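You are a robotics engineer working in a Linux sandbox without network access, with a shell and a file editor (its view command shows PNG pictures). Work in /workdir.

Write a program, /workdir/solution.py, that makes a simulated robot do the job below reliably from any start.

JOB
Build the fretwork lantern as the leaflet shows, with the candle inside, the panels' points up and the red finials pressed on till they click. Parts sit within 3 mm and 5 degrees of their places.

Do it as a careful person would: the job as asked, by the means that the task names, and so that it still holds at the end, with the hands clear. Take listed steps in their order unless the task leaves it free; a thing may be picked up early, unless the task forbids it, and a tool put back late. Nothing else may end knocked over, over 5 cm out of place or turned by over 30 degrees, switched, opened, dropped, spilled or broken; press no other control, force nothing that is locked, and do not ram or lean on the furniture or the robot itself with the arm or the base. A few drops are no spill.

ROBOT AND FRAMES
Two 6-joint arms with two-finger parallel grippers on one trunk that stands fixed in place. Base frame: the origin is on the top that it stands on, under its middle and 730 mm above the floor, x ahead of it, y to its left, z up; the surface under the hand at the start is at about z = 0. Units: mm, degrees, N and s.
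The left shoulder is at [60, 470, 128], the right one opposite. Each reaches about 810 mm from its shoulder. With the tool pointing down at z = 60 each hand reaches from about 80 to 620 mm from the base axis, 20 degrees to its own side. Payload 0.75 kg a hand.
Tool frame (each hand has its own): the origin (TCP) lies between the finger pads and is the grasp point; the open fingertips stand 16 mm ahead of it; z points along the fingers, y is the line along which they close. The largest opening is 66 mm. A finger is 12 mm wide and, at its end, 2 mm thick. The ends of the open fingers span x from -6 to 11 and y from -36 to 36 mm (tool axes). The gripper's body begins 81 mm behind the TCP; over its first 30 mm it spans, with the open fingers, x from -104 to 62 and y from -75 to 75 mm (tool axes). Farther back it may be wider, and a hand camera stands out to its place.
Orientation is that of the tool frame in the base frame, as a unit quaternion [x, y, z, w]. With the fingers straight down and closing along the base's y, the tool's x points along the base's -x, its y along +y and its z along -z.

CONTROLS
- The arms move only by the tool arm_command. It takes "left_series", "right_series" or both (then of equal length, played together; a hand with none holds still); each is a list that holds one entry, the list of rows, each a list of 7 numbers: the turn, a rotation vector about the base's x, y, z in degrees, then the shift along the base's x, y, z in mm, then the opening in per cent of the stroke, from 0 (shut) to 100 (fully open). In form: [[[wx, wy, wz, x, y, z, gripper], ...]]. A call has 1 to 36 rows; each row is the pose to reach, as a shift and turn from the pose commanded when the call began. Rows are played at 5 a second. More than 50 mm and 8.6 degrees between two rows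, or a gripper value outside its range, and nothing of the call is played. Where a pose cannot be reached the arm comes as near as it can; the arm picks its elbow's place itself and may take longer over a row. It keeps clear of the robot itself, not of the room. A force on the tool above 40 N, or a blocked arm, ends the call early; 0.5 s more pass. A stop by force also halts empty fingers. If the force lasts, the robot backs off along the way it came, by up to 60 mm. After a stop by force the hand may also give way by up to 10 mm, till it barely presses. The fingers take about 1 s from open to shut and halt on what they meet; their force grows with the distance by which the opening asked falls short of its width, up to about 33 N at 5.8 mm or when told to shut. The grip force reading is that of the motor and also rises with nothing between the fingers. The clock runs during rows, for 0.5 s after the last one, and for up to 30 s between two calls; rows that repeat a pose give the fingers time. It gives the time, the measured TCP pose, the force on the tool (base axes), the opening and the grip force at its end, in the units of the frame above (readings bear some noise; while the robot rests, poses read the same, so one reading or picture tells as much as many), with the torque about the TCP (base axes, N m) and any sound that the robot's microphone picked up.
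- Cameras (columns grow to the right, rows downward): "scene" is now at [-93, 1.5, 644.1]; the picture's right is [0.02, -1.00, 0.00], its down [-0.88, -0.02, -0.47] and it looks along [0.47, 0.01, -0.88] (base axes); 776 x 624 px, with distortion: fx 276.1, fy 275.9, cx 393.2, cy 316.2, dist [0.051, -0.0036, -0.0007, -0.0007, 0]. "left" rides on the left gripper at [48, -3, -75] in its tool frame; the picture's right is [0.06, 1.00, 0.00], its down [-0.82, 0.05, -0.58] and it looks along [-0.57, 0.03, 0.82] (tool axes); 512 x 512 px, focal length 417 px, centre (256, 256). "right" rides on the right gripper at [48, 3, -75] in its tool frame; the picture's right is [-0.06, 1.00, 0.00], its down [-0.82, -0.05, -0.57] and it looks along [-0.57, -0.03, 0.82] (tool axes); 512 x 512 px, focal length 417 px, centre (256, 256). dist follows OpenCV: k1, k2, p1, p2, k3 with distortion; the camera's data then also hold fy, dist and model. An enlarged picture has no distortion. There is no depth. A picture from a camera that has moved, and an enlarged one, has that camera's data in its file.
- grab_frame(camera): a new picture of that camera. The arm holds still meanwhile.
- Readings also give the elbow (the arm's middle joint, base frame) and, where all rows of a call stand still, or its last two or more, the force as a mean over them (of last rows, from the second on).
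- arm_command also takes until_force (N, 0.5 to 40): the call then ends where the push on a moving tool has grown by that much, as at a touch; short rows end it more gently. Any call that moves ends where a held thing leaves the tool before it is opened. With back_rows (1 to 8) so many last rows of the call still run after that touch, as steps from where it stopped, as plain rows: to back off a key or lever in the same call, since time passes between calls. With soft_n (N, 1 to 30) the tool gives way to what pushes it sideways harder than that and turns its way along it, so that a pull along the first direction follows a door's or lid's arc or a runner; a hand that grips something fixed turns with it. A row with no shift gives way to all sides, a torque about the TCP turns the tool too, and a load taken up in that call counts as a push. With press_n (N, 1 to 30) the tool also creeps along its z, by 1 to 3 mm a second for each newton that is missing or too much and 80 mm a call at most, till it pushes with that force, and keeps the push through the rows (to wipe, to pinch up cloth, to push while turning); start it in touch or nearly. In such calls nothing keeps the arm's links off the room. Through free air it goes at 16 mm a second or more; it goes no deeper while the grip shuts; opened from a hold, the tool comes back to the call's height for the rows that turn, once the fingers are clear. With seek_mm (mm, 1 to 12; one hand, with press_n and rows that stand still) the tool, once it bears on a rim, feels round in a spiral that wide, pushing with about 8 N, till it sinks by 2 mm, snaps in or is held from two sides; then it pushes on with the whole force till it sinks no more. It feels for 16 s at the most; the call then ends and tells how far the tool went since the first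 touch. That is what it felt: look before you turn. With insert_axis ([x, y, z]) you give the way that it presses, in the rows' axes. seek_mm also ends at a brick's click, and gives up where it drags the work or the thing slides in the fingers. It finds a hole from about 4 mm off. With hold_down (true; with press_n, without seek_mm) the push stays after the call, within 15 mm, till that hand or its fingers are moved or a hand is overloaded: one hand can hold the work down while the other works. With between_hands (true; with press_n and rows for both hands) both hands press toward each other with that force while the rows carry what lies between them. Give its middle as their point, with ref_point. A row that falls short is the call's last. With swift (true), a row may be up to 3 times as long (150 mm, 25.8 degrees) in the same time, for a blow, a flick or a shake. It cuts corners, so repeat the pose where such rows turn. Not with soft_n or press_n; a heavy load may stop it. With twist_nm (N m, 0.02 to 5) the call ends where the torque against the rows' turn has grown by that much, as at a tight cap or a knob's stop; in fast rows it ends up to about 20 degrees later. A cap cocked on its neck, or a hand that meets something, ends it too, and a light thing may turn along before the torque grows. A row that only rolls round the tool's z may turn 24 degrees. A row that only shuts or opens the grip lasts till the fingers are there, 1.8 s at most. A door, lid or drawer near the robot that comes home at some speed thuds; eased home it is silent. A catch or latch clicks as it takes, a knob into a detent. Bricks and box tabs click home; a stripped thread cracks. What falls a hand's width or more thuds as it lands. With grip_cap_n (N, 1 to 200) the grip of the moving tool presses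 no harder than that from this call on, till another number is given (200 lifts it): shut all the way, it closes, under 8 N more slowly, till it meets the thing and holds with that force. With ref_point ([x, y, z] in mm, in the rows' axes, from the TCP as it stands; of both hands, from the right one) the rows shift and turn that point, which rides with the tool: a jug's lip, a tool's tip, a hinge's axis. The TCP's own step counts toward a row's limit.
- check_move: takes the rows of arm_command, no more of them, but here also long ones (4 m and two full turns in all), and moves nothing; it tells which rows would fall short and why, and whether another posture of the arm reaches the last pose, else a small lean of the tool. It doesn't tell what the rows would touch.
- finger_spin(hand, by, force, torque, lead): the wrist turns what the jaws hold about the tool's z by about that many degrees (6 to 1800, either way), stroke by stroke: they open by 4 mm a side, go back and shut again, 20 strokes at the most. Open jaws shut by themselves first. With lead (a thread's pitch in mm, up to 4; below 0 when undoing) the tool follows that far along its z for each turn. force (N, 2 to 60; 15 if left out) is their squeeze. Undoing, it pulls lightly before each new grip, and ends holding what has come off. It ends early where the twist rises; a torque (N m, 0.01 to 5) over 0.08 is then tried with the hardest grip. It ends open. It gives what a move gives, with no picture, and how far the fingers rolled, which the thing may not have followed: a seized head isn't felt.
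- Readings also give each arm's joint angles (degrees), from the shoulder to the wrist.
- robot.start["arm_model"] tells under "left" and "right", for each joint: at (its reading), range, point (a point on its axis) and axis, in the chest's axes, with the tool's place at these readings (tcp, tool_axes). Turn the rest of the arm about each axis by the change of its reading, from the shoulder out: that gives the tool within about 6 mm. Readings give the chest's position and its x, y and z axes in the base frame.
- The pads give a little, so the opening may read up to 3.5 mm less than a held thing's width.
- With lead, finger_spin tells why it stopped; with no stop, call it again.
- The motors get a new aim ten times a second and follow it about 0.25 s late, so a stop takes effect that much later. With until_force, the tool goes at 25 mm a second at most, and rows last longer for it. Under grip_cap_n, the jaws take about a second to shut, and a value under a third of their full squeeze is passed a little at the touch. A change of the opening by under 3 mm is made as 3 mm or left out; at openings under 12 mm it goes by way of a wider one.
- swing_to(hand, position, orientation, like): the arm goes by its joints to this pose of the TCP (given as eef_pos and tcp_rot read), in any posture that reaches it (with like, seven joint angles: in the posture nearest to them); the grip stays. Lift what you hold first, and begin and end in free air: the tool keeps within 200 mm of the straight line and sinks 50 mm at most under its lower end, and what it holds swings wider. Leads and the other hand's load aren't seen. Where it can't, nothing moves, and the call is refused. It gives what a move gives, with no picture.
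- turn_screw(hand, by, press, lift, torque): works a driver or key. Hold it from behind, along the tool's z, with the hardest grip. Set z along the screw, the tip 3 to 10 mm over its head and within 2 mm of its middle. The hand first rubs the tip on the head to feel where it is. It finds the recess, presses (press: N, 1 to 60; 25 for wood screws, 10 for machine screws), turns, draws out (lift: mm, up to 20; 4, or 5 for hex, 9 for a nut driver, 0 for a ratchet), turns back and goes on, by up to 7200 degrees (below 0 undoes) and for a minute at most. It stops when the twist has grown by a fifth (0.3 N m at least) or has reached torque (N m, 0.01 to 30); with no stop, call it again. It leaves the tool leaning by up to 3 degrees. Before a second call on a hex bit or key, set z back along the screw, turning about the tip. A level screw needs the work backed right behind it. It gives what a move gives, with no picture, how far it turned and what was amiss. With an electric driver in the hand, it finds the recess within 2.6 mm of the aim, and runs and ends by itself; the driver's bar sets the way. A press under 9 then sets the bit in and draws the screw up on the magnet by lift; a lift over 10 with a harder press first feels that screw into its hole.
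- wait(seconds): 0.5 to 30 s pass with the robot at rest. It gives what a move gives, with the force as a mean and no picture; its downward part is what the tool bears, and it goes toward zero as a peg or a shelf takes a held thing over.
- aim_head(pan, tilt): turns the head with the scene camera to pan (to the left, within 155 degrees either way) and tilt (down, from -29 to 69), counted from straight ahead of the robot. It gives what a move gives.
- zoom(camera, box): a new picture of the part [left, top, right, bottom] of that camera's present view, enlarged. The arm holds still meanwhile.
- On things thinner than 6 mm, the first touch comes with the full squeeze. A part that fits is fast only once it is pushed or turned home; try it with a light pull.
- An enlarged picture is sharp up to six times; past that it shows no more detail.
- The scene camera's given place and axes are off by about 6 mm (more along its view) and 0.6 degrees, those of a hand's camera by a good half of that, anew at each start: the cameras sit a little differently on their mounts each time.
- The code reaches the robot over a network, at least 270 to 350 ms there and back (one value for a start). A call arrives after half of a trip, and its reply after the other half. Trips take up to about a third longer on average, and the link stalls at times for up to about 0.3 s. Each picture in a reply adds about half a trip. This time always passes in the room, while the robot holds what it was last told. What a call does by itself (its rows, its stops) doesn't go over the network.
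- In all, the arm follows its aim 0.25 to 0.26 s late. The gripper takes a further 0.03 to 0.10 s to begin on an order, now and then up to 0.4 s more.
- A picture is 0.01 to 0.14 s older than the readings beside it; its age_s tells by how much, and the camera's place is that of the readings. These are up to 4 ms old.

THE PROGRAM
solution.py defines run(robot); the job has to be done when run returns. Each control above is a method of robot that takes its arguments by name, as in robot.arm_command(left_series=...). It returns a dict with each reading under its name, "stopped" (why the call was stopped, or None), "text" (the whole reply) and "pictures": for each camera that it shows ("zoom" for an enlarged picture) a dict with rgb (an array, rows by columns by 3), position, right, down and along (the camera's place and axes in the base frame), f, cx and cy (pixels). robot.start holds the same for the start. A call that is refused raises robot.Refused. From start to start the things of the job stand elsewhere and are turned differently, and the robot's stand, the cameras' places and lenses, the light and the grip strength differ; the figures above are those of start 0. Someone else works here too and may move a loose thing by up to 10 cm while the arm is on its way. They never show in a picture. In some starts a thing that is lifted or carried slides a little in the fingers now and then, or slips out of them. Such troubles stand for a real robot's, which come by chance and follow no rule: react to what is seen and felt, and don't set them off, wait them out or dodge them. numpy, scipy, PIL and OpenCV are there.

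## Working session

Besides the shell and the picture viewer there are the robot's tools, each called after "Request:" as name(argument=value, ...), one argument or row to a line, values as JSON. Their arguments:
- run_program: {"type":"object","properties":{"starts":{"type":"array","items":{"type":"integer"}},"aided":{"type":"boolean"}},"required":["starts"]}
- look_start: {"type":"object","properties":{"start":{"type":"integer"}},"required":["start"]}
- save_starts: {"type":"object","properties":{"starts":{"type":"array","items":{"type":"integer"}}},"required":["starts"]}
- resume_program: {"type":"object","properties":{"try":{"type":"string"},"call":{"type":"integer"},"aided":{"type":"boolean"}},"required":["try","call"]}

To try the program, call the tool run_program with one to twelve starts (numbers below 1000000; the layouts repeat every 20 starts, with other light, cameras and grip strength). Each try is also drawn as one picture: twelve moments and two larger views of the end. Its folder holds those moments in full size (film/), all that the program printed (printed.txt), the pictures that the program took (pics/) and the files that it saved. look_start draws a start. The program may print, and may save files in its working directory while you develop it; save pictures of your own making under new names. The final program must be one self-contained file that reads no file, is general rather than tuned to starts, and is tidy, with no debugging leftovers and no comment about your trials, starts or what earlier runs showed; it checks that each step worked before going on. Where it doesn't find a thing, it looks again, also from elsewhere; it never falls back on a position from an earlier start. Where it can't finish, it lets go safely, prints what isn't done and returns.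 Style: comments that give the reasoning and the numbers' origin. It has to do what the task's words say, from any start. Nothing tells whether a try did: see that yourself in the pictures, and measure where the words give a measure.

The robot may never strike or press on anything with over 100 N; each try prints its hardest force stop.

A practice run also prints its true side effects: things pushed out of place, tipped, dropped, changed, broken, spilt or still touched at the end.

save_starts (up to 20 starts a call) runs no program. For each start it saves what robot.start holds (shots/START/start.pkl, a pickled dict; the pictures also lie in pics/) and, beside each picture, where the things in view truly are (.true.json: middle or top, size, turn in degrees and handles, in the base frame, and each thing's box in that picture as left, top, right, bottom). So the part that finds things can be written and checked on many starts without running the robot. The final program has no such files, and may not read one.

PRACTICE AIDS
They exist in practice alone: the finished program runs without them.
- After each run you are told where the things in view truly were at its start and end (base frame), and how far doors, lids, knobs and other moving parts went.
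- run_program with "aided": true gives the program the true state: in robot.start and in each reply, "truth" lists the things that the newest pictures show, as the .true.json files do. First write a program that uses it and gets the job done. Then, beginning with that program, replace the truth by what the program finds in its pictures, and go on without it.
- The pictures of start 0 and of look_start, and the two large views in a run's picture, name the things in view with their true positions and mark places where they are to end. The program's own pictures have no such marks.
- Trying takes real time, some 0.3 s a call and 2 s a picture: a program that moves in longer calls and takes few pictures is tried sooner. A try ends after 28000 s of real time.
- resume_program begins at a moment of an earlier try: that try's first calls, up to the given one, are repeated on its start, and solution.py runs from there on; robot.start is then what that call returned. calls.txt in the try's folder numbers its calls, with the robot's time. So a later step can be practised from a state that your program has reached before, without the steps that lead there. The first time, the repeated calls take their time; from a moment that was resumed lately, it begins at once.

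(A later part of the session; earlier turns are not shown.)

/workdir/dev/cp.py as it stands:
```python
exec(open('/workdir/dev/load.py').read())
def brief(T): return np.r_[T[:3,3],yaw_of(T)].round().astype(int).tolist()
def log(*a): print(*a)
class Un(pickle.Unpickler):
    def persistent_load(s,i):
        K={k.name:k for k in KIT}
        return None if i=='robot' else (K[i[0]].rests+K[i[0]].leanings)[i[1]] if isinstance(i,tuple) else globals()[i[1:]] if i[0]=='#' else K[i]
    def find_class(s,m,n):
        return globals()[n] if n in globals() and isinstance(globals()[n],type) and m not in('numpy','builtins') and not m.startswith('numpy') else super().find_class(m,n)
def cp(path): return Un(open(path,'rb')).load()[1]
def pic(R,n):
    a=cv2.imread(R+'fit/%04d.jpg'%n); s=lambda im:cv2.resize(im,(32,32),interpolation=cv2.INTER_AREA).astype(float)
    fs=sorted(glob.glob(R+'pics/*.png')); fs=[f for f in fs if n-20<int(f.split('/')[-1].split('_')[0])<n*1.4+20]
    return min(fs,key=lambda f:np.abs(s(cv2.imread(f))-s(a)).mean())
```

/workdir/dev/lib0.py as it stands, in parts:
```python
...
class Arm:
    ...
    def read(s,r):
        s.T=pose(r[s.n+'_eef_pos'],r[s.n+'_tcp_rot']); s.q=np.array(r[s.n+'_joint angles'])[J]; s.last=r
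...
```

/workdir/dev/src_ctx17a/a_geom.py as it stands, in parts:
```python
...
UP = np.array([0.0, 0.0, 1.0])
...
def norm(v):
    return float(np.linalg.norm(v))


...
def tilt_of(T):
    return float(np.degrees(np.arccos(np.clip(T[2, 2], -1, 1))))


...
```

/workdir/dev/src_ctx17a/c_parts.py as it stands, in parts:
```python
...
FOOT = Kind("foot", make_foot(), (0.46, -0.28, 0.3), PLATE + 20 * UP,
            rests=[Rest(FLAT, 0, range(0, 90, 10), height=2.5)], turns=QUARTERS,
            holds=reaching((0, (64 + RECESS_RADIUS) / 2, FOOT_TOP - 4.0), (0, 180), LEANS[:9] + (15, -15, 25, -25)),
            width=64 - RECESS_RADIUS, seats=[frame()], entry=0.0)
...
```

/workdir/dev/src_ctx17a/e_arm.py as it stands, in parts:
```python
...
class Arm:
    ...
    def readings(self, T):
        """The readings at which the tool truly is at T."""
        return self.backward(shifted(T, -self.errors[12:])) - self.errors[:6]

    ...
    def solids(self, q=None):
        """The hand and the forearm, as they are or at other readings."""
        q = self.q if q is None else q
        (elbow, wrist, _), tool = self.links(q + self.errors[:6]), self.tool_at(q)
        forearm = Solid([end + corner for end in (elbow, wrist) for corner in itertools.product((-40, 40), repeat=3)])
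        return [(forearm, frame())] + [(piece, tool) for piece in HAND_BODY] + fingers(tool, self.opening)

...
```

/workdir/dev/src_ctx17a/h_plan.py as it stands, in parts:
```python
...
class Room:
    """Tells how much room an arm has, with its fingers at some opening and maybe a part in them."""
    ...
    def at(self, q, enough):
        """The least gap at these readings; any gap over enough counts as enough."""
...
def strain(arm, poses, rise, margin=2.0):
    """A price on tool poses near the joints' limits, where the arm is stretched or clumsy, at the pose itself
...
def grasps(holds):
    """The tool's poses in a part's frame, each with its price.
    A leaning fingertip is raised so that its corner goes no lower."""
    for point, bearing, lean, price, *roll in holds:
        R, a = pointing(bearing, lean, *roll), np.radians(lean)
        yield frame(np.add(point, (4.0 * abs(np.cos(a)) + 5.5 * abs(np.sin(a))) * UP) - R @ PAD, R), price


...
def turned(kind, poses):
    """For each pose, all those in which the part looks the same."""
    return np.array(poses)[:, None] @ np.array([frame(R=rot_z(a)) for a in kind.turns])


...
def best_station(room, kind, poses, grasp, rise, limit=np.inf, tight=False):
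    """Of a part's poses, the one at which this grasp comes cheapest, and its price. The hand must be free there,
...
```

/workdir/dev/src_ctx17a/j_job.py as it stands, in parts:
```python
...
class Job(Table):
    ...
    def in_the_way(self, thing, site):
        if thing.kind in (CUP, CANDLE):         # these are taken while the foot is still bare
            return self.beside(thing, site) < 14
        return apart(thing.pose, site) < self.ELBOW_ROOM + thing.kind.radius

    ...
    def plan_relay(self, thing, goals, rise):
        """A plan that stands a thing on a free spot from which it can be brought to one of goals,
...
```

```bash
cd /workdir; cat src/e_arm.py
```

```text
# ----------------------------------------------------------------------------
# An arm. Its joints read up to five degrees off and stick within a dead band, so every move
# is worked out in joint angles, corrected for both, and only then turned into rows.
# ----------------------------------------------------------------------------
class Trouble(Exception):
    """A step that didn't work out, in words."""


class Deadlock(Trouble):
    """A trouble that further tries would only make worse."""


def wedge(*levels):
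    """A body through the cross-sections (z, x from, x to, y from, y to)."""
    return Solid([(x, y, z) for z, x0, x1, y0, y1 in levels for x in (x0, x1) for y in (y0, y1)])


# The hand in its tool frame, measured in pictures from the other hand's camera. A finger's y counts from its face.
FINGER = [wedge((16.3, -2, 9.3, -0.3, 2.6), (-37, -23, 19.5, 2.5, 27)),
          wedge((-37, -23, 19.5, 2.5, 27), (-52, -29, 29, 3.5, 29), (-80, -20, 20, 4.5, 29))]
HAND_BODY = [box((-20, 20), (-76, 76), (-99, -74)),         # the rail
             box((-39, 20), (-28, 28), (-116, -84)),        # its motor
             wedge((-72, 52, 53, -9, 9), (-85, 20, 62, -9, 9), (-95, 20, 50, -9, 9)),       # the camera
             box((-120, -36), (-24, 24), (-144, -92)),      # a bracket on the other side
             box((-39, 30), (-36, 36), (-228, -116))]       # the wrist
PAD = np.array([3.5, 0.0, 12.0])        # where the fingers press on what they hold
TIP = np.array([3.5, 0.0, 16.3])        # the middle of the shut fingers' end


def fingers(tool, opening):
    return [(piece, tool @ np.diag([1.0, side, 1, 1]) @ frame([0, opening / 2, 0]))
            for side in (1, -1) for piece in FINGER]


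class Arm:
    # Link lengths and the upper arm's crank (mm, degrees), fitted to the readings.
    UPPER, CRANK, FORE, HAND = 305.85, 11.21, 300.0, 199.7
    # Joint ranges with a margin. The waist is refused beyond -55 and 76 degrees ("would meet the
    # robot's body"), and the wrist is kept bent, away from the posture where two of its axes line up.
    LOW = np.array([-50.0, -95.0, 24.0, -150.0, 12.0, -170.0])
    HIGH = np.array([75.0, 68.0, 165.0, 150.0, 123.0, 170.0])
    STIFFNESS = np.array([1.0, 3.3, 2.3, 0.3, 0.65, 0.2])       # N m a degree, from the readings under load
    STROKE = 66.0

    def __init__(self, robot, name):
        self.robot, self.name = robot, name
        self.side = 1 if name == "right" else -1
        self.shoulder = np.array([60.0, -470.0 * self.side, 128.1])
        self.errors = np.zeros(15)      # of the joints' zeros, the camera's mount and the base's place
        self._read(robot.start)
        self.lens = View(robot.start["pictures"][name])
        self.mount = inv(self.forward(self.q)) @ self.lens.pose
        self.aim = self.q.copy()        # the joint angles last commanded
        self.aim_known = False
        self.asked = self.STROKE        # the opening last commanded
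        self.snapped = False            # whether a snap has been heard
        self.load, self.hold = None, None       # the thing in the fingers, and its pose in the tool frame
        # A joint comes to rest at its aim, plus its droop, less its dead band in the way that it went.
        # Both are learnt on the move, from these typical values on.
        self.droop = np.array([0.0, 0.7, 0.6, 0.0, 0.0, 0.0])
        self.band = np.array([0.33, 0.62, 0.5, 0.16, 0.13, 0.33])
        self.doubt = np.array([np.diag([b, 0.25 * b]) ** 2 for b in self.band])

    # -- kinematics --
    def links(self, q):
        """The elbow, the wrist and the tool's pose for true joint angles."""
        R = rot_z(self.side * q[0])
        elbow = self.shoulder + R @ rot_y(q[1] + self.CRANK)[:, 2] * self.UPPER
        R = R @ rot_y(q[1] + q[2])
        wrist = elbow + R[:, 2] * self.FORE
        R = R @ rot_z(self.side * q[3]) @ rot_y(q[4]) @ rot_z(self.side * q[5])
        return elbow, wrist, frame(wrist + R[:, 2] * self.HAND, R)

    def forward(self, q):
        return self.links(q)[2]

    def backward(self, T):
        """The true joint angles for a tool pose, or for many; not numbers where the arm is too short."""
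        x, y, z = np.moveaxis(T[..., :3, 3] - self.HAND * T[..., :3, 2] - self.shoulder, -1, 0)
        bearing, slope, far = np.arctan2(y, x), np.arctan2(np.hypot(x, y), z), np.sqrt(x * x + y * y + z * z)
        with np.errstate(invalid="ignore"):
            upper = slope - np.arccos((self.UPPER ** 2 + far ** 2 - self.FORE ** 2) / (2 * self.UPPER * far))
            fore = slope + np.arccos((self.FORE ** 2 + far ** 2 - self.UPPER ** 2) / (2 * self.FORE * far))
        x, y, z = np.moveaxis(T[..., :3, :3], (-2, -1), (0, 1))         # the tool's axes, turned into the forearm's
        x, y = np.cos(bearing) * x + np.sin(bearing) * y, np.cos(bearing) * y - np.sin(bearing) * x
        x, z = np.cos(fore) * x - np.sin(fore) * z, np.sin(fore) * x + np.cos(fore) * z
        q = [self.side * bearing, upper, fore - upper, self.side * np.arctan2(y[2], x[2]),
             np.arccos(np.clip(z[2], -1, 1)), self.side * np.arctan2(z[1], -z[0])]
        return np.degrees(np.stack(q, axis=-1)) + (0, -self.CRANK, self.CRANK, 0, 0, 0)

    def tool_at(self, q):
        """The tool's true pose at these readings."""
        return shifted(self.forward(q + self.errors[:6]), self.errors[12:])

    def camera_at(self, q, errors=None):
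        errors = self.errors if errors is None else errors
        return shifted(self.forward(q + errors[:6]), errors[12:]) @ nudged(self.mount, errors[6:12])

    def readings(self, T):
        """The readings at which the tool truly is at T."""
        return self.backward(shifted(T, -self.errors[12:])) - self.errors[:6]

    def allows(self, q, margin):
        return ((q > self.LOW + margin) & (q < self.HIGH - margin)).all(axis=-1)

    def joints_for(self, T, margin=0.0):
        q = self.readings(T)
        return q if self.allows(q, margin) else None

    @property
    def tool(self):
        return self.tool_at(self.q)

    @property
    def carried(self):
        """The pose of the thing in the fingers."""
        return self.tool @ self.hold

    @property
    def pressure(self):
        """How hard the tool bears down on something, in N."""
        return self.reply[self.name + "_wrist_force"][2]

    @property
    def by_mast(self):
        """Whether the tool is where the robot keeps it from rising, for the sake of its own body, as check_move tells.
        The way back along the fingers stays open."""
        return norm(self.tool[:2, 3]) < 110 and self.tool[2, 3] < 80

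    def solids(self, q=None):
        """The hand and the forearm, as they are or at other readings."""
        q = self.q if q is None else q
        (elbow, wrist, _), tool = self.links(q + self.errors[:6]), self.tool_at(q)
        forearm = Solid([end + corner for end in (elbow, wrist) for corner in itertools.product((-40, 40), repeat=3)])
        return [(forearm, frame())] + [(piece, tool) for piece in HAND_BODY] + fingers(tool, self.opening)

    def load_solids(self):
        return self.load.kind.shape.placed(self.carried) if self.load else []

    def view_at(self, q):
        """What the camera has in its picture at these readings."""
        self.lens.pose = self.camera_at(q)
        return self.lens

    def viewpoints(self, points, near, far):
        """Random postures from which the camera has one of the points in its picture, above the fingers."""
        poses = []
        for point in RANDOM.choice(points, 1200):
            R = pointing(RANDOM.uniform(-180, 180), RANDOM.uniform(-25, 45), RANDOM.uniform(-25, 25))
            sight = unit([RANDOM.uniform(-0.15, 0.15), -0.3, 1.0]) * RANDOM.uniform(near, far)
            poses.append(frame(point - R @ apply(self.mount, sight), R))
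        q = self.readings(np.array(poses))
        return q[self.allows(q, 3.0)]

    # -- readings --
    def _read(self, reply):
        """The joints' readings are rounded to 0.1 degrees, which is a millimetre at the tool,
        so the three large joints are taken from the tool's position."""
        self.reply = reply
        q = np.delete(np.array(reply[self.name + "_joint angles"], float), 2)
        here = self.forward(q)[:3, 3]
        J = np.array([self.forward(q + 0.1 * step)[:3, 3] - here for step in np.eye(6)[:3]]).T / 0.1
        q[:3] += np.linalg.solve(J.T @ J + np.eye(3), J.T @ (reply[self.name + "_eef_pos"] - here))
        self.q = q
        self.opening = reply[self.name + "_opening"]

    def look(self, point=None):
        """A picture from the hand's camera; given a point far off, an enlarged one of the 140 mm round it."""
        if point is None:
            view = View(self.robot.grab_frame(camera=self.name)["pictures"][self.name])
        else:
            whole = self.view_at(self.q)
            times = whole.size[0] / whole.f * norm(point - whole.eye) / 280
            view = enlarged(self.robot, self.name, whole, point, max(times, 1.2))
        view.q = self.q = self.backward(view.pose @ inv(self.mount))
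        view.pose = self.camera_at(view.q)
        view.tool = self.tool_at(view.q)
        view.screens = fingers(view.tool, self.opening)
        return view

    # -- moves --
    def play(self, aims):
        """Commands these joint angles, one row each."""
        for first in range(0, len(aims), 36):
            part, start = np.array(aims[first:first + 36]), self.forward(self.aim)
            share = min(100 * self.asked / self.STROKE, 100.0)
            rows = [np.r_[np.roll(difference(self.forward(a), start), 3), share].tolist() for a in part]
            try:
                self._read(self.robot.arm_command(**{self.name + "_series": [rows]}))
            except self.robot.Refused as refusal:
                self.lose_aim()
                raise Trouble(f"the {self.name} arm refused a move: {refusal}") from None
            self.aim = part[-1].copy()
            self.snapped |= "heard:" in self.reply["text"] and "snap" in self.reply["text"]
            if self.reply["stopped"] or "out of reach" in self.reply["text"]:
                self.lose_aim()
                raise Trouble(f"the {self.name} arm was stopped: {self.reply['stopped'] or 'out of reach'}")

    def lose_aim(self):
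        """After a stop, the command lies somewhere near the arm."""
        self.aim, self.aim_known = self.q - self.droop, False

    def fix_aim(self):
        """Rows count from a command that can't be read; swing_to, in free air, sets it to a known pose."""
        if not self.aim_known:
            aim = np.clip(self.q - self.droop, self.LOW, self.HIGH)
            T = self.forward(aim)
            try:
                self._read(self.robot.swing_to(hand=self.name, position=T[:3, 3].tolist(),
                                               orientation=Rotation.from_matrix(T[:3, :3]).as_quat().tolist(),
                                               like=np.insert(aim, 2, 0).tolist()))
                self.aim, self.aim_known = aim, not self.reply["stopped"]
            except self.robot.Refused:
                pass

    def follow(self, path, free=True):
        """Takes the joints through the readings in path, each aim a dead band ahead of its joint.
        After some rows of rest the aims drop back to the middle of the bands, where the joints don't creep.
        A free move touches nothing, so its end tells of droop and bands."""
        before, path = self.q, np.array(path)
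        busy = np.abs(path - before).max(axis=0) > 0.1 * self.band
        way, aims = np.zeros(6), []
        for q, step in zip(path, np.diff(np.vstack([before, path]), axis=0)):
            way = np.where(busy & (np.abs(step) > 1e-4), np.sign(step), way)
            aims.append(q - self.droop + way * self.band)
        self.play(aims + aims[-1:] * 3 + [path[-1] - self.droop])
        if free:
            travel = min(np.abs(path[-1] - before).max() / 20, 1.0)
            for j in np.flatnonzero(way):       # a Kalman step for each joint that was sent somewhere
                P = self.doubt[j] + np.diag([0.03 + 0.6 * travel, 0.01 + 0.06 * travel]) ** 2 * self.band[j] ** 2
                H = np.array([1.0, -way[j]])
                gain = P @ H / (H @ P @ H + 0.03 ** 2 + (0.12 * self.band[j]) ** 2)
                change = gain * (self.q[j] - path[-1, j])
                self.droop[j] += change[0]
                self.band[j] = np.clip(self.band[j] + change[1], 0.06, 1.2)
                self.doubt[j] = P - np.outer(gain, H @ P)

    def between(self, a, b, pace):
        """Joint angles from a to b, easing in and out, with at most pace mm a row."""
        poses = [self.forward(a + (b - a) * t) for t in np.linspace(0, 1, 9)]
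        steps = np.array([difference(B, A) for A, B in zip(poses, poses[1:])])
        need = 8 * max(np.linalg.norm(steps[:, :3], axis=1).max() / pace,
                       np.linalg.norm(steps[:, 3:], axis=1).max() / 6.5)
        speed = np.r_[0.4, np.ones(max(int(np.ceil(need - 1)), 0)), 0.45, 0.15]
        return a + (b - a) * (np.cumsum(speed) / speed.sum())[:, None]

    def slide(self, T, pace, free=True):
        """Moves the tool along the straight line to T, at pace mm a row."""
        start = self.tool
        d = difference(T, start)
        n = int(max(1, np.ceil(norm(d[:3]) / pace), np.ceil(norm(d[3:]) / 5)))
        path = self.readings(np.array([nudged(start, d * k / n) for k in range(1, n + 1)]))
        if not self.allows(path, -1.5).all():
            raise Trouble(f"the {self.name} arm can't reach that far")
        self.follow(path, free)

    def settle(self, T, point, within, tries):
        """Brings the tool to T in small steps, till the given point of it (tool frame) is that near."""
        for _ in range(tries):
            log('      settle', apply(self.tool, point) - apply(T, point), difference(self.tool, T)[3:], self.q - self.readings(T))  # dev
            if norm(apply(self.tool, point) - apply(T, point)) < within and norm(difference(self.tool, T)[3:]) < 0.6:
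                return
            if self.pressure > 20:
                raise Trouble(f"the {self.name} hand has met something")
            self.slide(T, pace=5.0)

    def bear(self, q, point, force):
        """Presses straight down with a point of the tool that touches something at the readings q.
        Each joint is aimed beyond by what it gives under that force; a plain aim below would make the tool skid."""
        heights = [apply(self.forward(q + 0.01 * step), point)[2] for step in np.vstack([np.zeros(6), np.eye(6)])]
        levers = np.degrees((np.array(heights[1:]) - heights[0]) / 0.01) / 1000       # m
        self.follow(np.linspace(self.aim + self.droop, q - force * levers / self.STIFFNESS, 5)[1:], free=False)

    def draw_back(self, far):
        """Draws the tool back along its fingers, or as nearly so as the joints allow."""
        T = self.tool
        for way in (-T[:3, 2], unit(UP - T[:3, 2]), UP):
            if self.joints_for(shifted(T, far * way)) is not None:
                return self.slide(shifted(T, far * way), pace=8, free=False)

    def relax(self):
        """Takes the command back to where the arm is, so that it no longer presses."""
        self.play([self.q - self.droop] * 2)

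    def grip(self, opening):
        self.asked = opening
        self.relax()
```

```bash
cd /workdir; grep -h -E "foot (direct|RELAY)" runs/*_start*15/log.txt runs/*_start*35/log.txt runs/*_start*55/log.txt runs/*_start*75/log.txt runs/*_start*95/log.txt 2>/dev/null | cut -c1-150 | tail -30; echo; grep -l "robot's body" runs/*/log.txt | wc -l; grep -c "robot's body" runs/05[5-9]*/log.txt runs/06*/log.txt | grep -v ":0"
cat > /tmp/f1.py <<'E'
__name__='x'
exec(open('/tmp/fly2.py').read())
job=cp('/workdir/runs/068_start4015/cp_find_kit0.pkl')
job.things=[t for t in job.things if not (t.kind.round and job.in_the_way(t,job.site))]
foot=job.foot
for arm in job.arms:
  room=Room(arm,job.solids(but=[foot]),FOOT.opening)
  for hold,(grasp,price) in zip(FOOT.holds,grasps(FOOT.holds)):
    for P in turned(FOOT,[foot.pose])[0]:
        T=P@grasp; s=strain(arm,T[None],12)[0]
        if np.isfinite(s):
            q=arm.readings(T); gap=room.at(q,8.)
            palm=norm(T[:3,3]-80*T[:3,2]-(arm.shoulder-28*UP))
            there,goal=best_station(room,FOOT,[job.site],grasp,12)
            if gap>-3: print(arm.name,hold[1:3],round(price,1),'strain',round(s,1),'gap',round(gap,1),'there',round(there,1),'palm',round(palm),q.round(),T[:3,3].round(),T[:3,2].round(2))
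p=job.plan_relay(foot,[job.site],12); print(p.cost,180-tilt_of(p.grasp))
E
python3 /tmp/f1.py
```

```text
69 172 foot direct left 4.9 lean 15 [55.0, 263.7, -0.0, -0.1, -0.0, -142.3] [270.0, 60.0, 0.0, -0.0, -0.0, -100.0]
57 146 foot direct left 4.7 lean 15 [56.7, 261.0, -0.1, -0.1, -0.0, -142.4] [260.0, 60.0, 0.0, -0.0, -0.0, -100.0]
73 225 foot RELAY left 10.2 lean 38 [53.4, 194.1, 0.3, 0.0, 0.3, 38.0] [150.0, 20.0, 0.0, 0.0, 0.0, 0.0]
87 270 foot direct left 0.6 lean 15 [150.9, 19.7, 1.3, -0.1, 0.1, -0.1] [260.0, 60.0, 0.0, -0.0, -0.0, -100.0]
56 161 foot direct left 16.4 lean 25 [55.4, 260.5, -0.0, 0.0, 0.0, 37.4] [260.0, 60.0, 0.0, 0.0, 0.0, 80.0]
72 190 foot direct left 18.2 lean 25 [55.3, 260.0, -0.1, -0.1, 0.2, 37.4] [260.0, 60.0, 0.0, 0.0, 0.0, 80.0]
88 223 foot direct left 20.2 lean 25 [55.3, 259.9, -0.0, -0.1, 0.2, 37.4] [260.0, 60.0, 0.0, 0.0, 0.0, 80.0]
104 255 foot direct left 22.2 lean 25 [55.3, 260.0, 0.1, -0.1, 0.2, 37.5] [260.0, 60.0, 0.0, 0.0, 0.0, 80.0]
120 288 foot direct left 24.3 lean 25 [55.4, 260.1, -0.0, -0.1, 0.2, 37.4] [260.0, 60.0, 0.0, 0.0, 0.0, 80.0]
136 320 foot direct left 26.3 lean 25 [55.3, 260.0, -0.1, -0.1, 0.2, 37.5] [260.0, 60.0, 0.0, 0.0, 0.0, 80.0]
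152 352 foot direct left 28.3 lean 25 [55.3, 260.1, -0.1, -0.0, 0.2, 37.4] [260.0, 60.0, 0.0, 0.0, 0.0, 80.0]
168 384 foot direct left 30.2 lean 25 [55.3, 260.0, -0.0, -0.1, 0.1, 37.5] [260.0, 60.0, 0.0, 0.0, 0.0, 80.0]
184 416 foot direct left 32.4 lean 25 [55.2, 260.3, -0.1, -0.1, 0.2, 37.5] [260.0, 60.0, 0.0, 0.0, 0.0, 80.0]
200 448 foot direct left 34.3 lean 25 [55.2, 260.0, -0.1, -0.1, 0.2, 37.4] [260.0, 60.0, 0.0, 0.0, 0.0, 80.0]
216 481 foot direct left 36.3 lean 25 [55.3, 260.0, -0.2, -0.1, 0.1, 37.4] [260.0, 60.0, 0.0, 0.0, 0.0, 80.0]
232 513 foot direct left 38.2 lean 25 [55.3, 260.0, -0.0, -0.1, 0.2, 37.4] [260.0, 60.0, 0.0, 0.0, 0.0, 80.0]
55 142 foot direct left 4.7 lean 15 [52.6, 260.7, -0.0, -0.1, -0.0, -142.9] [250.0, 60.0, 0.0, -0.0, -0.0, -100.0]
126 318 foot direct left 0.0 lean 0 [275.7, 49.4, 0.0, -0.0, -0.0, -99.9] [247.9, 61.3, 0.5, 0.0, -0.1, -99.7]
151 365 foot direct left 0.1 lean 0 [266.0, 54.8, 0.4, -0.0, 0.3, 74.9] [247.9, 61.3, 0.5, -0.1, 0.0, 170.3]
56 142 foot direct left 4.7 lean 15 [56.2, 261.3, -0.0, -0.1, 0.0, -142.2] [260.0, 60.0, 0.0, -0.0, -0.0, -100.0]
54 137 foot direct left 4.7 lean 15 [55.8, 261.6, -0.0, -0.1, -0.0, -142.2] [260.0, 60.0, 0.0, -0.0, -0.0, -100.0]
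56 142 foot direct left 4.8 lean 15 [54.4, 263.1, 0.0, -0.1, -0.0, -142.4] [260.0, 60.0, 0.0, -0.0, -0.0, -100.0]

8
runs/056_start143/log.txt:1
runs/058_start1010/log.txt:3
runs/062_start2016/log.txt:1
runs/068_start4015/log.txt:12
left (0, 20) 0.8 strain 0.2 gap -2.6 there 0.1 palm 232 [ 68. -11. 145.  30.  43. -92.] [ 83. 226.  36.] [-0.27 -0.21 -0.94]
left (180, 30) 1.9 strain 15.1 gap -1.3 there 0.6 palm 149 [  64.  -29.  163.   44.   47. -105.] [ 31. 297.  36.] [-0.4  -0.3  -0.87]
left (0, 15) 0.5 strain 0.8 gap -0.2 there 0.0 palm 235 [ 73. -11. 144.  22.  43. -81.] [ 82. 226.  36.] [-0.21 -0.16 -0.97]
left (180, 25) 1.3 strain 12.7 gap 6.0 there 0.1 palm 153 [ 72. -29. 161.  36.  44. -92.] [ 30. 296.  36.] [-0.34 -0.26 -0.91]
left (0, -25) 1.3 strain 14.7 gap 0.5 there 0.0 palm 149 [ 69. -29. 162.  37.  45.  85.] [ 35. 300.  33.] [-0.34 -0.26 -0.91]
21.19180203057298 25.0
```

```bash
cd /workdir; grep -v settle runs/068_start4005/log.txt | grep -n -E "site|calibrated|direct|RELAY|ASIDE|TROUBLE|lantern|checkpoint|left at" | cut -c1-200 | head -70; echo; grep -v settle runs/068_start4003/log.txt | awk '$1>=505 && $1<=560' | cut -c1-220 | head -60;  grep -E "found finial|ASIDE" runs/068_start4003/log.txt
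```

```text
18:46 122 calibrated [110.3, 211.2, -0.1, -0.0, 0.0, 44.2] [ 7.86  3.05 -7.71  0.06 -0.17 -0.51] [8, 7] [-0.16  0.24 -0.09 -1.44  1.21  2.23  3.81  1.12 -3.45  0.17  0.13 -0.05  2.14  0.39  0.36] [ 0.
19:46 122 checkpoint find_foot0
36:53 122 site [280.0, 20.0, 0.0, 0.0, 0.0, 80.0] [inf, inf, 24.6] foot [110.3, 211.2, -0.1, -0.0, 0.0, 44.2]
37:53 122 checkpoint find_kit0
38:53 122 finial ASIDE right 5.1 lean 10 [330.0, 67.9, -0.4, -0.3, -0.9, 90.0] [230.0, -140.0, 0.0, 0.0, 0.0, 60.0]
42:70 180 finial ASIDE right 5.0 lean 0 [261.6, 41.6, -0.3, 0.5, -0.5, -30.0] [270.0, -320.0, 0.0, 0.0, 0.0, 30.0]
46:83 215 foot direct left 1.5 lean 15 [110.3, 211.2, -0.1, -0.0, 0.0, 44.2] [280.0, 20.0, 0.0, -0.0, -0.0, -100.0]
51:117 311 calibrated [279.1, 21.2, 0.2, 0.0, 0.0, -100.0] [-0.28 -0.2   0.61 -0.07  0.02  0.04] [11, 12] [-0.2   0.2  -0.17 -1.45  1.3   2.19  3.9   1.5  -3.11  0.23  0.12 -0.05  1.93  0.08  0.07] [ 
52:117 311 site [280.0, 20.0, 0.0, 0.0, 0.0, 80.0] [inf, inf, 21.0] foot [279.1, 21.2, 0.2, 0.0, 0.0, -100.0]
53:117 311 checkpoint place_foot0
54:117 311 cup direct right 0.0 lean 0 [248.9, -234.7, -0.1, 0.4, 0.2, 45.0] [279.1, 21.2, 18.9, 0.0, -0.0, 65.0]
62:148 370    left at 0.98 240 [-0.65  0.19 -0.29 -0.47 -0.11  0.  ] 2
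63:148 370 checkpoint install1
64:148 370 candle direct right 0.0 lean 0 [392.3, -32.4, -0.2, -0.1, -0.1, 45.0] [279.5, 21.6, 20.2, 0.0, 0.0, 65.0]
73:171 410    left at 0.9 172 [-1.11  1.01  0.03 -0.09 -0.05  0.  ] 2
74:171 410 checkpoint install2
75:171 410 post direct left 0.3 lean 10 [226.4, 181.7, 19.9, 0.3, -0.2, -89.5] [316.8, -31.7, 22.0, -0.0, -0.0, -100.0]
92:228 518    left at 0.95 593 [-0.16 -0.2   0.04  0.03 -0.01 -0.11] 3
94:228 518 checkpoint install3
95:228 518 post direct left 0.0 lean 0 [226.7, 127.5, 20.0, 0.0, -0.2, 0.6] [333.9, 58.3, 22.0, 0.0, 0.0, -9.8]
112:279 609    left at 0.93 588 [ 0.03  0.09  0.26  0.01 -0.03 -0.46] 3
114:279 609 checkpoint install4
115:279 609 post direct left 0.0 lean 0 [225.8, 235.8, 19.9, -0.2, -0.4, 90.9] [242.6, 74.6, 22.0, 0.0, 0.0, 80.7]
126:323 689    left at 0.92 317 [-0.19 -0.07 -0.2   0.02 -0.01  0.06] 2
128:323 689 checkpoint install5
129:323 689 post direct left 0.5 lean 10 [225.0, 289.8, 19.9, 0.0, -0.2, 0.8] [227.0, -15.2, 22.0, 0.0, 0.0, 170.5]
146:380 796    left at 0.92 554 [ 0.13  0.14  0.    0.14 -0.05  0.29] 3
148:380 796 checkpoint install6
149:380 796 panel direct left 1.1 lean 20 [354.7, 274.8, 3.8, -2.7, 0.1, 0.8] [324.7, 15.8, 22.0, 0.0, 0.0, 79.4]
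176:435 909    left at 0.91 230 [ 0.88  0.52  0.07 -0.    0.02 -0.05] 3
177:435 909 checkpoint install7
178:435 909 panel direct left 0.3 lean 10 [354.3, 224.3, 4.3, 2.1, 0.5, 0.8] [288.4, 69.1, 22.0, 0.0, 0.0, -10.7]
193:469 989    left at 0.94 167 [ 0.34 -0.57  0.05  0.    0.03 -0.18] 3
194:469 989 checkpoint install8
195:469 989 panel direct left 0.4 lean 0 [355.2, 174.5, 3.9, 2.1, 0.5, 0.7] [234.8, 32.5, 22.0, -0.0, -0.0, -100.8]
210:502 1066    left at 0.78 153 [-0.19  0.61 -0.18  0.23 -0.12 -0.24] 3
211:502 1066    left at 0.73 83 [ 0.26  0.06 -0.15 -0.04 -0.1  -0.14] 2
212:502 1066 checkpoint install9
213:502 1066 TROUBLE neither arm can bring the panel to its place
214:513 1085    lantern 0.87 1166 [-0.2   0.06  0.15 -0.01  0.03  0.13]
215:513 1085 TROUBLE neither arm can bring the panel to its place
216:522 1092    lantern 0.87 1166 [-0.2   0.06  0.15 -0.01  0.03  0.13]
217:522 1092 TROUBLE neither arm can bring the panel to its place
218:531 1099    lantern 0.87 1166 [-0.21  0.07  0.16 -0.01  0.03  0.13]
219:531 1099 TROUBLE neither arm can bring the panel to its place
220:540 1106    lantern 0.86 1166 [-0.18  0.06  0.14 -0.01  0.02  0.13]
221:540 1106 TROUBLE neither arm can bring the panel to its place
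222:549 1114    lantern 0.87 1166 [-0.2   0.06  0.14 -0.01  0.03  0.13]
223:549 1114 TROUBLE neither arm can bring the panel to its place
224:558 1121    lantern 0.87 1166 [-0.21  0.06  0.16 -0.01  0.03  0.13]
225:558 1121 TROUBLE neither arm can bring the panel to its place
226:567 1128    lantern 0.87 1166 [-0.2   0.07  0.15 -0.01  0.03  0.13]
227:567 1128 TROUBLE neither arm can bring the panel to its place
228:576 1136    lantern 0.87 1166 [-0.2   0.06  0.14 -0.01  0.03  0.13]
229:576 1136 TROUBLE neither arm can bring the panel to its place
230:585 1143    lantern 0.86 1166 [-0.22  0.06  0.15 -0.01  0.03  0.13]
231:585 1143 TROUBLE neither arm can bring the panel to its place
232:594 1150    lantern 0.87 1166 [-0.21  0.06  0.15 -0.01  0.03  0.13]
233:594 1150 TROUBLE neither arm can bring the panel to its place
234:603 1158    lantern 0.87 1166 [-0.2   0.06  0.15 -0.01  0.03  0.13]
235:603 1158 TROUBLE neither arm can bring the panel to its place
236:612 1165    lantern 0.87 1166 [-0.2   0.06  0.15 -0.01  0.03  0.13]

507 1138    left at 0.85 206 [-0.52  0.28  2.44  0.29  0.4  -0.  ] 2
513 1159    ! arm_command None ['heard: snap']
513 1159    press left 9 [ 0.5  -0.83 -2.54] [ 0.34 -0.22 -0.18] [0.5, -0.8, 9.4]
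515 1164 checkpoint install14
515 1164 finial direct right 6.7 lean 51 [25.2, -73.9, -0.3, -0.3, -0.1, 165.0] [180.4, 15.8, 138.8, 0.0, 0.0, 99.7]
519 1178    seen 0.05 [-1.87 -5.11  0.15  0.18 -0.08 -0.  ]
519 1178 TROUBLE the finial isn't where it was
534 1203    lantern 0.74 836 [ 0.26 -0.5   0.4   0.18  0.03 -0.83]
534 1203    found finial 0 [-66.8, -75.5, -0.4, -0.3, -0.1, -0.0]
536 1220    seen 0.96 [-3.01  2.   -1.56  0.03  0.18 -0.  ]
536 1220    refound finial 96 105 109 108 0 [-69.7, -73.6, -1.8, 0.0, 0.3, 0.0]
536 1220 TROUBLE neither arm can bring the finial to its place
546 1237    lantern 0.74 836 [ 0.25 -0.5   0.39  0.18  0.03 -0.82]
546 1237 TROUBLE neither arm can bring the finial to its place
555 1246    lantern 0.74 836 [ 0.25 -0.5   0.39  0.18  0.02 -0.82]
555 1246 TROUBLE neither arm can bring the finial to its place
13 13    found finial 0 [105.3, -231.3, -0.5, -0.9, -1.2, -0.0]
13 13    found finial 0 [81.5, -86.1, -0.2, 0.0, -0.1, -0.0]
13 13    found finial 0 [94.9, -331.7, -0.4, -1.0, 0.7, 0.0]
13 13    found finial 0 [27.6, -77.9, -0.3, 0.1, -0.4, 0.0]
52 138    found finial 0 [103.8, -228.4, -0.4, -0.7, -1.0, 0.0]
52 138    found finial 0 [79.6, -82.1, -0.2, 0.1, -0.1, -0.0]
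52 138    found finial 0 [25.2, -73.9, -0.3, 0.0, -0.2, 0.0]
52 138    found finial 0 [93.6, -329.8, -0.2, -0.7, 0.7, -0.0]
415 927    found finial 0 [160.0, -107.4, -0.3, -0.3, 0.0, 0.0]
417 941    refound finial 47 52 111 111 0 [160.4, -107.0, -0.8, -0.0, -0.4, 0.0]
534 1203    found finial 0 [-66.8, -75.5, -0.4, -0.3, -0.1, -0.0]
536 1220    refound finial 96 105 109 108 0 [-69.7, -73.6, -1.8, 0.0, 0.3, 0.0]
```

```bash
cd /workdir; python3 - <<'E'
import pickle,glob
d=pickle.load(open(sorted(glob.glob('/workdir/shots/*/start.pkl'))[0],'rb'))
for j in d['arm_model']['right']['joints'] if 'joints' in d['arm_model']['right'] else d['arm_model']['right'].items(): print(j)
E
cat dev/t_waist.py | head -40; cat dev/t_body.py | head -40
```

```text
('at', [50.63, 8.96, 0.0, 81.2, -0.04, 90.92, 50.15])
('range', [[-175.0, 175.0], [-104.0, 70.0], [0.0, 0.0], [2.0, 178.0], [-175.0, 175.0], [-105.0, 126.0], [-175.0, 175.0]])
('point', [[60.0, -470.0, -48.0], [60.0, -470.0, 0.0], [60.0, -470.0, 0.0], [127.0, -388.4, 287.1], [253.8, -233.8, 286.5], [317.3, -156.5, 286.2], [316.1, -158.1, 181.5]])
('axis', [[0.0, 0.0, 1.0], [-0.7731, 0.6343, 0.0], [0.0, 0.0, 0.0], [-0.7731, 0.6343, 0.0], [0.6343, 0.7731, -0.0028], [-0.7731, 0.6343, -0.0007], [-0.0115, -0.0151, -0.9998]])
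('slides', [False, False, False, False, False, False, False])
('tcp', [315.0, -159.5, 86.5])
('tool_axes', [[-0.9999, -0.0075, 0.0108], [-0.0077, 0.9999, -0.015], [-0.0107, -0.0151, -0.9998]])
def log(*a): pass
def run(robot):
    import re
    n="right"; a=Arm(robot,n)
    start=frame(robot.start[n+"_eef_pos"],Rotation.from_quat(robot.start[n+"_tcp_rot"]).as_matrix())
    for rest in ((-20,140,0,50,60),(0,120,0,55,60),(17,107,0,55,60),(30,100,0,50,60),(45,60,0,70,60),(0,60,0,90,60),(-30,90,0,90,60),(-50,120,0,90,60),(-12,20,0,40,60),
                 (33,101,50,81,0),(33,110,75,80,0),(20,130,80,70,0),(5,140,60,60,0),(45,85,70,90,0)):
        W=np.r_[64,68,72,np.arange(74,90,1.0),np.arange(90,130,4.0)]
        rows=[np.r_[np.roll(difference(a.forward(np.r_[w,rest]),start),3),50].tolist() for w in W]
        try: t=robot.check_move(**{n+"_series":[rows]})["text"]
        except robot.Refused as e: t='REFUSED '+str(e)
        k=re.search(r'row (\d+)',t)
        e,w,T=a.links(np.r_[W[int(k.group(1))-1] if k else 90,rest])
        print(rest,W[int(k.group(1))-1] if k else None,e.round(),w.round(),T[:3,3].round(),t[:170].replace('\n',' | '))
import pickle
def run(robot):
    arms={n:Arm(robot,n) for n in("left","right")}
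    rng=np.random.default_rng(1); out=[]
    n="right"; a=arms[n]
    start=frame(robot.start[n+"_eef_pos"],Rotation.from_quat(robot.start[n+"_tcp_rot"]).as_matrix())
    while len(out)<900:
        T=frame([rng.uniform(-60,130),rng.uniform(-190,60),rng.uniform(15,130)],pointing(rng.uniform(-180,180),rng.uniform(-60,60)))
        q=a.backward(T)
        if not a.allows(q,0): continue
        row=np.r_[np.roll(difference(T,start),3),50].tolist()
        try: t=robot.check_move(**{n+"_series":[[row]]})["text"]
        except robot.Refused as e: t='REFUSED '+str(e)
        out.append((T,q,t))
    pickle.dump(out,open('body.pkl','wb'))
    for T,q,t in out[:12]: print(T[:3,3].round(),q.round(),t[:300].replace('\n',' | '))
```

```bash
cd /workdir; cat dev/t_reach.py | head -30; ls runs | head -60 | tr '\n' ' '; for f in $(grep -l "another posture\|other posture\|would meet the robot" runs/0[0-4]*/printed.txt 2>/dev/null | head -8); do echo == $f; head -c 2500 $f; done
```

```text
def run(robot):
    print(robot.start["arm_model"]["right"])
    arms={n:Arm(robot,n) for n in("left","right")}
    def ask(n,T):
        a=arms[n]; start=frame(robot.start[n+"_eef_pos"],Rotation.from_quat(robot.start[n+"_tcp_rot"]).as_matrix())
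        row=np.r_[np.roll(difference(T,start),3),50].tolist()
        try: t=robot.check_move(**{n+"_series":[[row]]})["text"]
        except robot.Refused as e: t='REFUSED '+str(e)
        print(n,T[:3,3].round(),T[:3,2].round(2),a.readings(T).round(),t[:420].replace('\n',' | '))
    for yaw,lean in ((180,0),(90,0),(180,30),(200,45),(200,56),(150,45),(90,45)):
        ask("right",frame([-69,-99,25],pointing(yaw,lean)))
    for yaw,lean in ((90,0),(180,0),(180,30),(180,45)):
        ask("right",frame([10,-275,25],pointing(yaw,lean)))
    for p,yaw,lean in (((23,234),128,0),((23,234),-52,0),((85,226),38,0),((85,226),218,0),((85,226),218,15),((31,296),38,0),((93,288),128,0)):
        ask("left",frame([*p,35],pointing(yaw,lean)))
027_start1 027_start3 027_start4 028_start10 028_start11 028_start12 028_start13 028_start2 028_start5 028_start6 028_start7 028_start8 028_start9 029_start6 030_start11 030_start13 030_start14 030_start16 030_start17 030_start18 030_start2 030_start6 030_start7 030_start8 031_start14 032_start10 032_start13 032_start20 032_start21 032_start25 032_start31 032_start34 032_start36 032_start37 032_start39 032_start6 032_start8 033_start15 034_start15 035_start13 035_start25 035_start37 035_start39 035_start41 035_start42 035_start43 035_start44 035_start47 035_start49 035_start6 035_start8 036_start39 036_start6 037_start13 037_start25 037_start37 037_start39 037_start41 037_start42 037_start43 == runs/034_start15/printed.txt
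{'at': [63.7, 36.61, 0.0, 38.19, 0.09, 106.58, 63.14], 'range': [[-175.0, 175.0], [-104.0, 70.0], [0.0, 0.0], [2.0, 178.0], [-175.0, 175.0], [-105.0, 126.0], [-175.0, 175.0]], 'point': [[60.0, -470.0, -48.0], [60.0, -470.0, 0.0], [60.0, -470.0, 0.0], [160.4, -266.7, 205.3], [246.0, -93.7, 257.8], [288.7, -7.2, 284.0], [287.5, -9.4, 179.3]], 'axis': [[0.0, 0.0, 1.0], [-0.8965, 0.4431, 0.0], [0.0, 0.0, 0.0], [-0.8965, 0.4431, 0.0], [0.4276, 0.8651, 0.2622], [-0.8967, 0.4427, 0.0016], [-0.0121, -0.0209, -0.9997]], 'slides': [False, False, False, False, False, False, False], 'tcp': [286.4, -11.4, 84.3], 'tool_axes': [[-0.9999, -0.0094, 0.0115], [-0.0096, 0.9997, -0.0208], [-0.0113, -0.0209, -0.9997]]}
right [-69. -99.  25.] [ 0.  0. -1.] [109.  17. 107.   0.  55. -71.] right hand would fall short: row 1 (row 1: the arm would meet the robot's body; short by 261.0 mm and 114.0 degrees; no clear posture reaches the last pose from here)
right [-69. -99.  25.] [ 0.  0. -1.] [109.  17. 107.   0.  55.  19.] right hand would fall short: row 1 (row 1: the arm would meet the robot's body; short by 264.0 mm and 57.0 degrees; no clear posture reaches the last pose from here)
right [-69. -99.  25.] [-0.5   0.   -0.87] [  94.   18.  114.   39.   53. -110.] right hand would fall short: row 1 (row 1: the arm would meet the robot's body; short by 168.0 mm and 74.0 degrees; no clear posture reaches the last pose from here)
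right [-69. -99.  25.] [-0.66 -0.24 -0.71] [  89.   28.  103.   44.   74. -133.] right hand would fall short: row 1 (row 1: the arm would meet the robot's body; short by 262.0 mm and 104.0 degrees; no clear posture reaches the last pose from here)
right [-69. -99.  25.] [-0.78 -0.28 -0.56] [  86.   33.  101.   50.   81. -138.] right hand would fall short: row 1 (row 1: the arm would meet the robot's body; short by 262.0 mm and 104.0 degrees; no clear posture reaches the last pose from here)
right [-69. -99.  25.] [-0.61  0.35 -0.71] [  91.   13.  131.   79.   38. -125.] right hand would fall short: row 1 (row 1: the arm would meet the robot's body; short by 178.0 mm and 66.0 degrees; no clear posture reaches the last pose from here)
right [-69. -99.  25.] [ 0.    0.71 -0.71] [ 119.    8.  139. -110.   22.  134.] right hand would fall short: row 1 (row 1: the arm would meet the robot's body; short by 285.0 mm and 69.0 degrees; no clear posture reaches the last pose from here)
right [  10. -275.   25.] [ 0.  0. -1.] [104. -14. 148.   0.  46.  14.] right hand wo== runs/040_start15/printed.txt
(-20, 140, 0, 50, 60) 78.0 [  50. -516.  430.] [ 104. -262.  280.] [ 112. -228.   84.] right hand would fall short: row 8, 9, 10, 11, 12, 13, 14, 15, 16, 17, 18, 19, 20, 21, 22, 23, 24, 25, 26, 27, 28, 29 (row 8: the arm would meet the robot's body; short b
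(0, 120, 0, 55, 60) 78.0 [  72. -412.  428.] [ 126. -158.  278.] [ 130. -141.   79.] right hand would fall short: row 8, 9, 10, 11, 12, 13, 14, 15, 16, 17, 18, 19, 20, 21, 22, 23, 24, 25, 26, 27, 28, 29 (row 8: the arm would meet the robot's body; short b
(17, 107, 0, 55, 60) 78.0 [  90. -329.  398.] [142. -85. 230.] [142. -82.  30.] right hand would fall short: row 8, 9, 10, 11, 12, 13, 14, 15, 16, 17, 18, 19, 20, 21, 22, 23, 24, 25, 26, 27, 28, 29 (row 8: the arm would meet the robot's body; short b
(30, 100, 0, 50, 60) 78.0 [ 102. -273.  358.] [150. -48. 165.] [150. -48. -34.] right hand would fall short: row 8, 9, 10, 11, 12, 13, 14, 15, 16, 17, 18, 19, 20, 21, 22, 23, 24, 25, 26, 27, 28, 29 (row 8: the arm would meet the robot's body; short b
(45, 60, 0, 70, 60) 78.0 [ 113. -221.  298.] [173.  62. 221.] [177.  79.  22.] right hand would fall short: row 8, 9, 10, 11, 12, 13, 14, 15, 16, 17, 18, 19, 20, 21, 22, 23, 24, 25, 26, 27, 28, 29 (row 8: the arm would meet the robot's body; short b
(0, 60, 0, 90, 60) 78.0 [  72. -412.  428.] [ 126. -158.  578.] [147. -60. 405.] right hand would fall short: row 8, 9, 10, 11, 12, 13, 14, 15, 16, 17, 18, 19, 20, 21, 22, 23, 24, 25, 26, 27, 28, 29 (row 8: the arm would meet the robot's body; short b
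(-30, 90, 0, 90, 60) 78.0 [  40. -566.  418.] [  94. -312.  568.] [ 114. -215.  395.] right hand would fall short: row 8, 9, 10, 11, 12, 13, 14, 15, 16, 17, 18, 19, 20, 21, 22, 23, 24, 25, 26, 27, 28, 29 (row 8: the arm would meet the robot's body; short b
(-50, 120, 0, 90, 60) 79.0 [  23. -658.  366.] [  77. -381.  469.] [  90. -314.  281.] right hand would fall short: row 9, 10, 11, 12, 13, 14, 15, 16, 17, 18, 19, 20, 21, 22, 23, 24, 25, 26, 27, 28, 29 (row 9: the arm would meet the robot's body; short by 6
(-12, 20, 0, 40, 60) 64.0 [  58. -474.  434.] [  76. -436.  731.] [ 142. -303.  865.] right hand would fall short: row 1, 2, 3, 4, 5, 6, 7, 8, 9, 10, 11, 12, 13, 14, 15, 16, 17, 18, 19, 20, 21, 22, 23, 24, 25, 26, 27, 28, 29 (row 1: the arm is stretched; s
(33, 101, 50, 81, 0) 72.0 [ 126. -267.  347.] [193. -62. 139.] [ 29. -78.  26.] right hand would fall short: row 3, 4, 5, 6, 7, 8, 9, 10, 11, 12, 13, 14, 15, 16, 17, 18, 19, 20, 21, 22, 23, 24, 25, 26, 27, 28, == runs/044_start3/printed.txt
[  83. -120.   71.] [  61.   20.  113.   50.   81. -137.] every row is in reach
[ 114. -180.   76.] [ 50.  11. 125.  47.  79.  40.] every row is in reach
[  89. -116.  103.] [ 67.  17. 102.  34.  87.  48.] every row is in reach
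[ 32. -96.  87.] [ 70.  21. 108.  52.  82.  48.] every row is in reach
[  98. -177.  110.] [  57.  -21.  151.   73.   42. -110.] every row is in reach
[  38. -125.   60.] [ 74.  18. 110.  37.  77.  46.] every row is in reach
[  93. -122.   87.] [  69.   -9.  143.   78.   29. -106.] every row is in reach
[ 47.  36. 114.] [  74.   26.   92.   59.   65. -106.] every row is in reach
[  91. -110.  100.] [ 74.  -2. 121.  27.  51. 105.] every row is in reach
[53. 15. 37.] [  71.   31.  103.   72.   59. -125.] right hand would fall short: row 1 (row 1: the arm would meet the robot's body; short by 32.0 mm and 12.0 degrees; no clear posture reaches the last pose from here)
[  68. -174.  111.] [  64.   -1.  124.   40.   74. -124.] every row is in reach
[  69. -110.  114.] [ 67.   0. 123.  50.  59.  72.] every row is in reach
```

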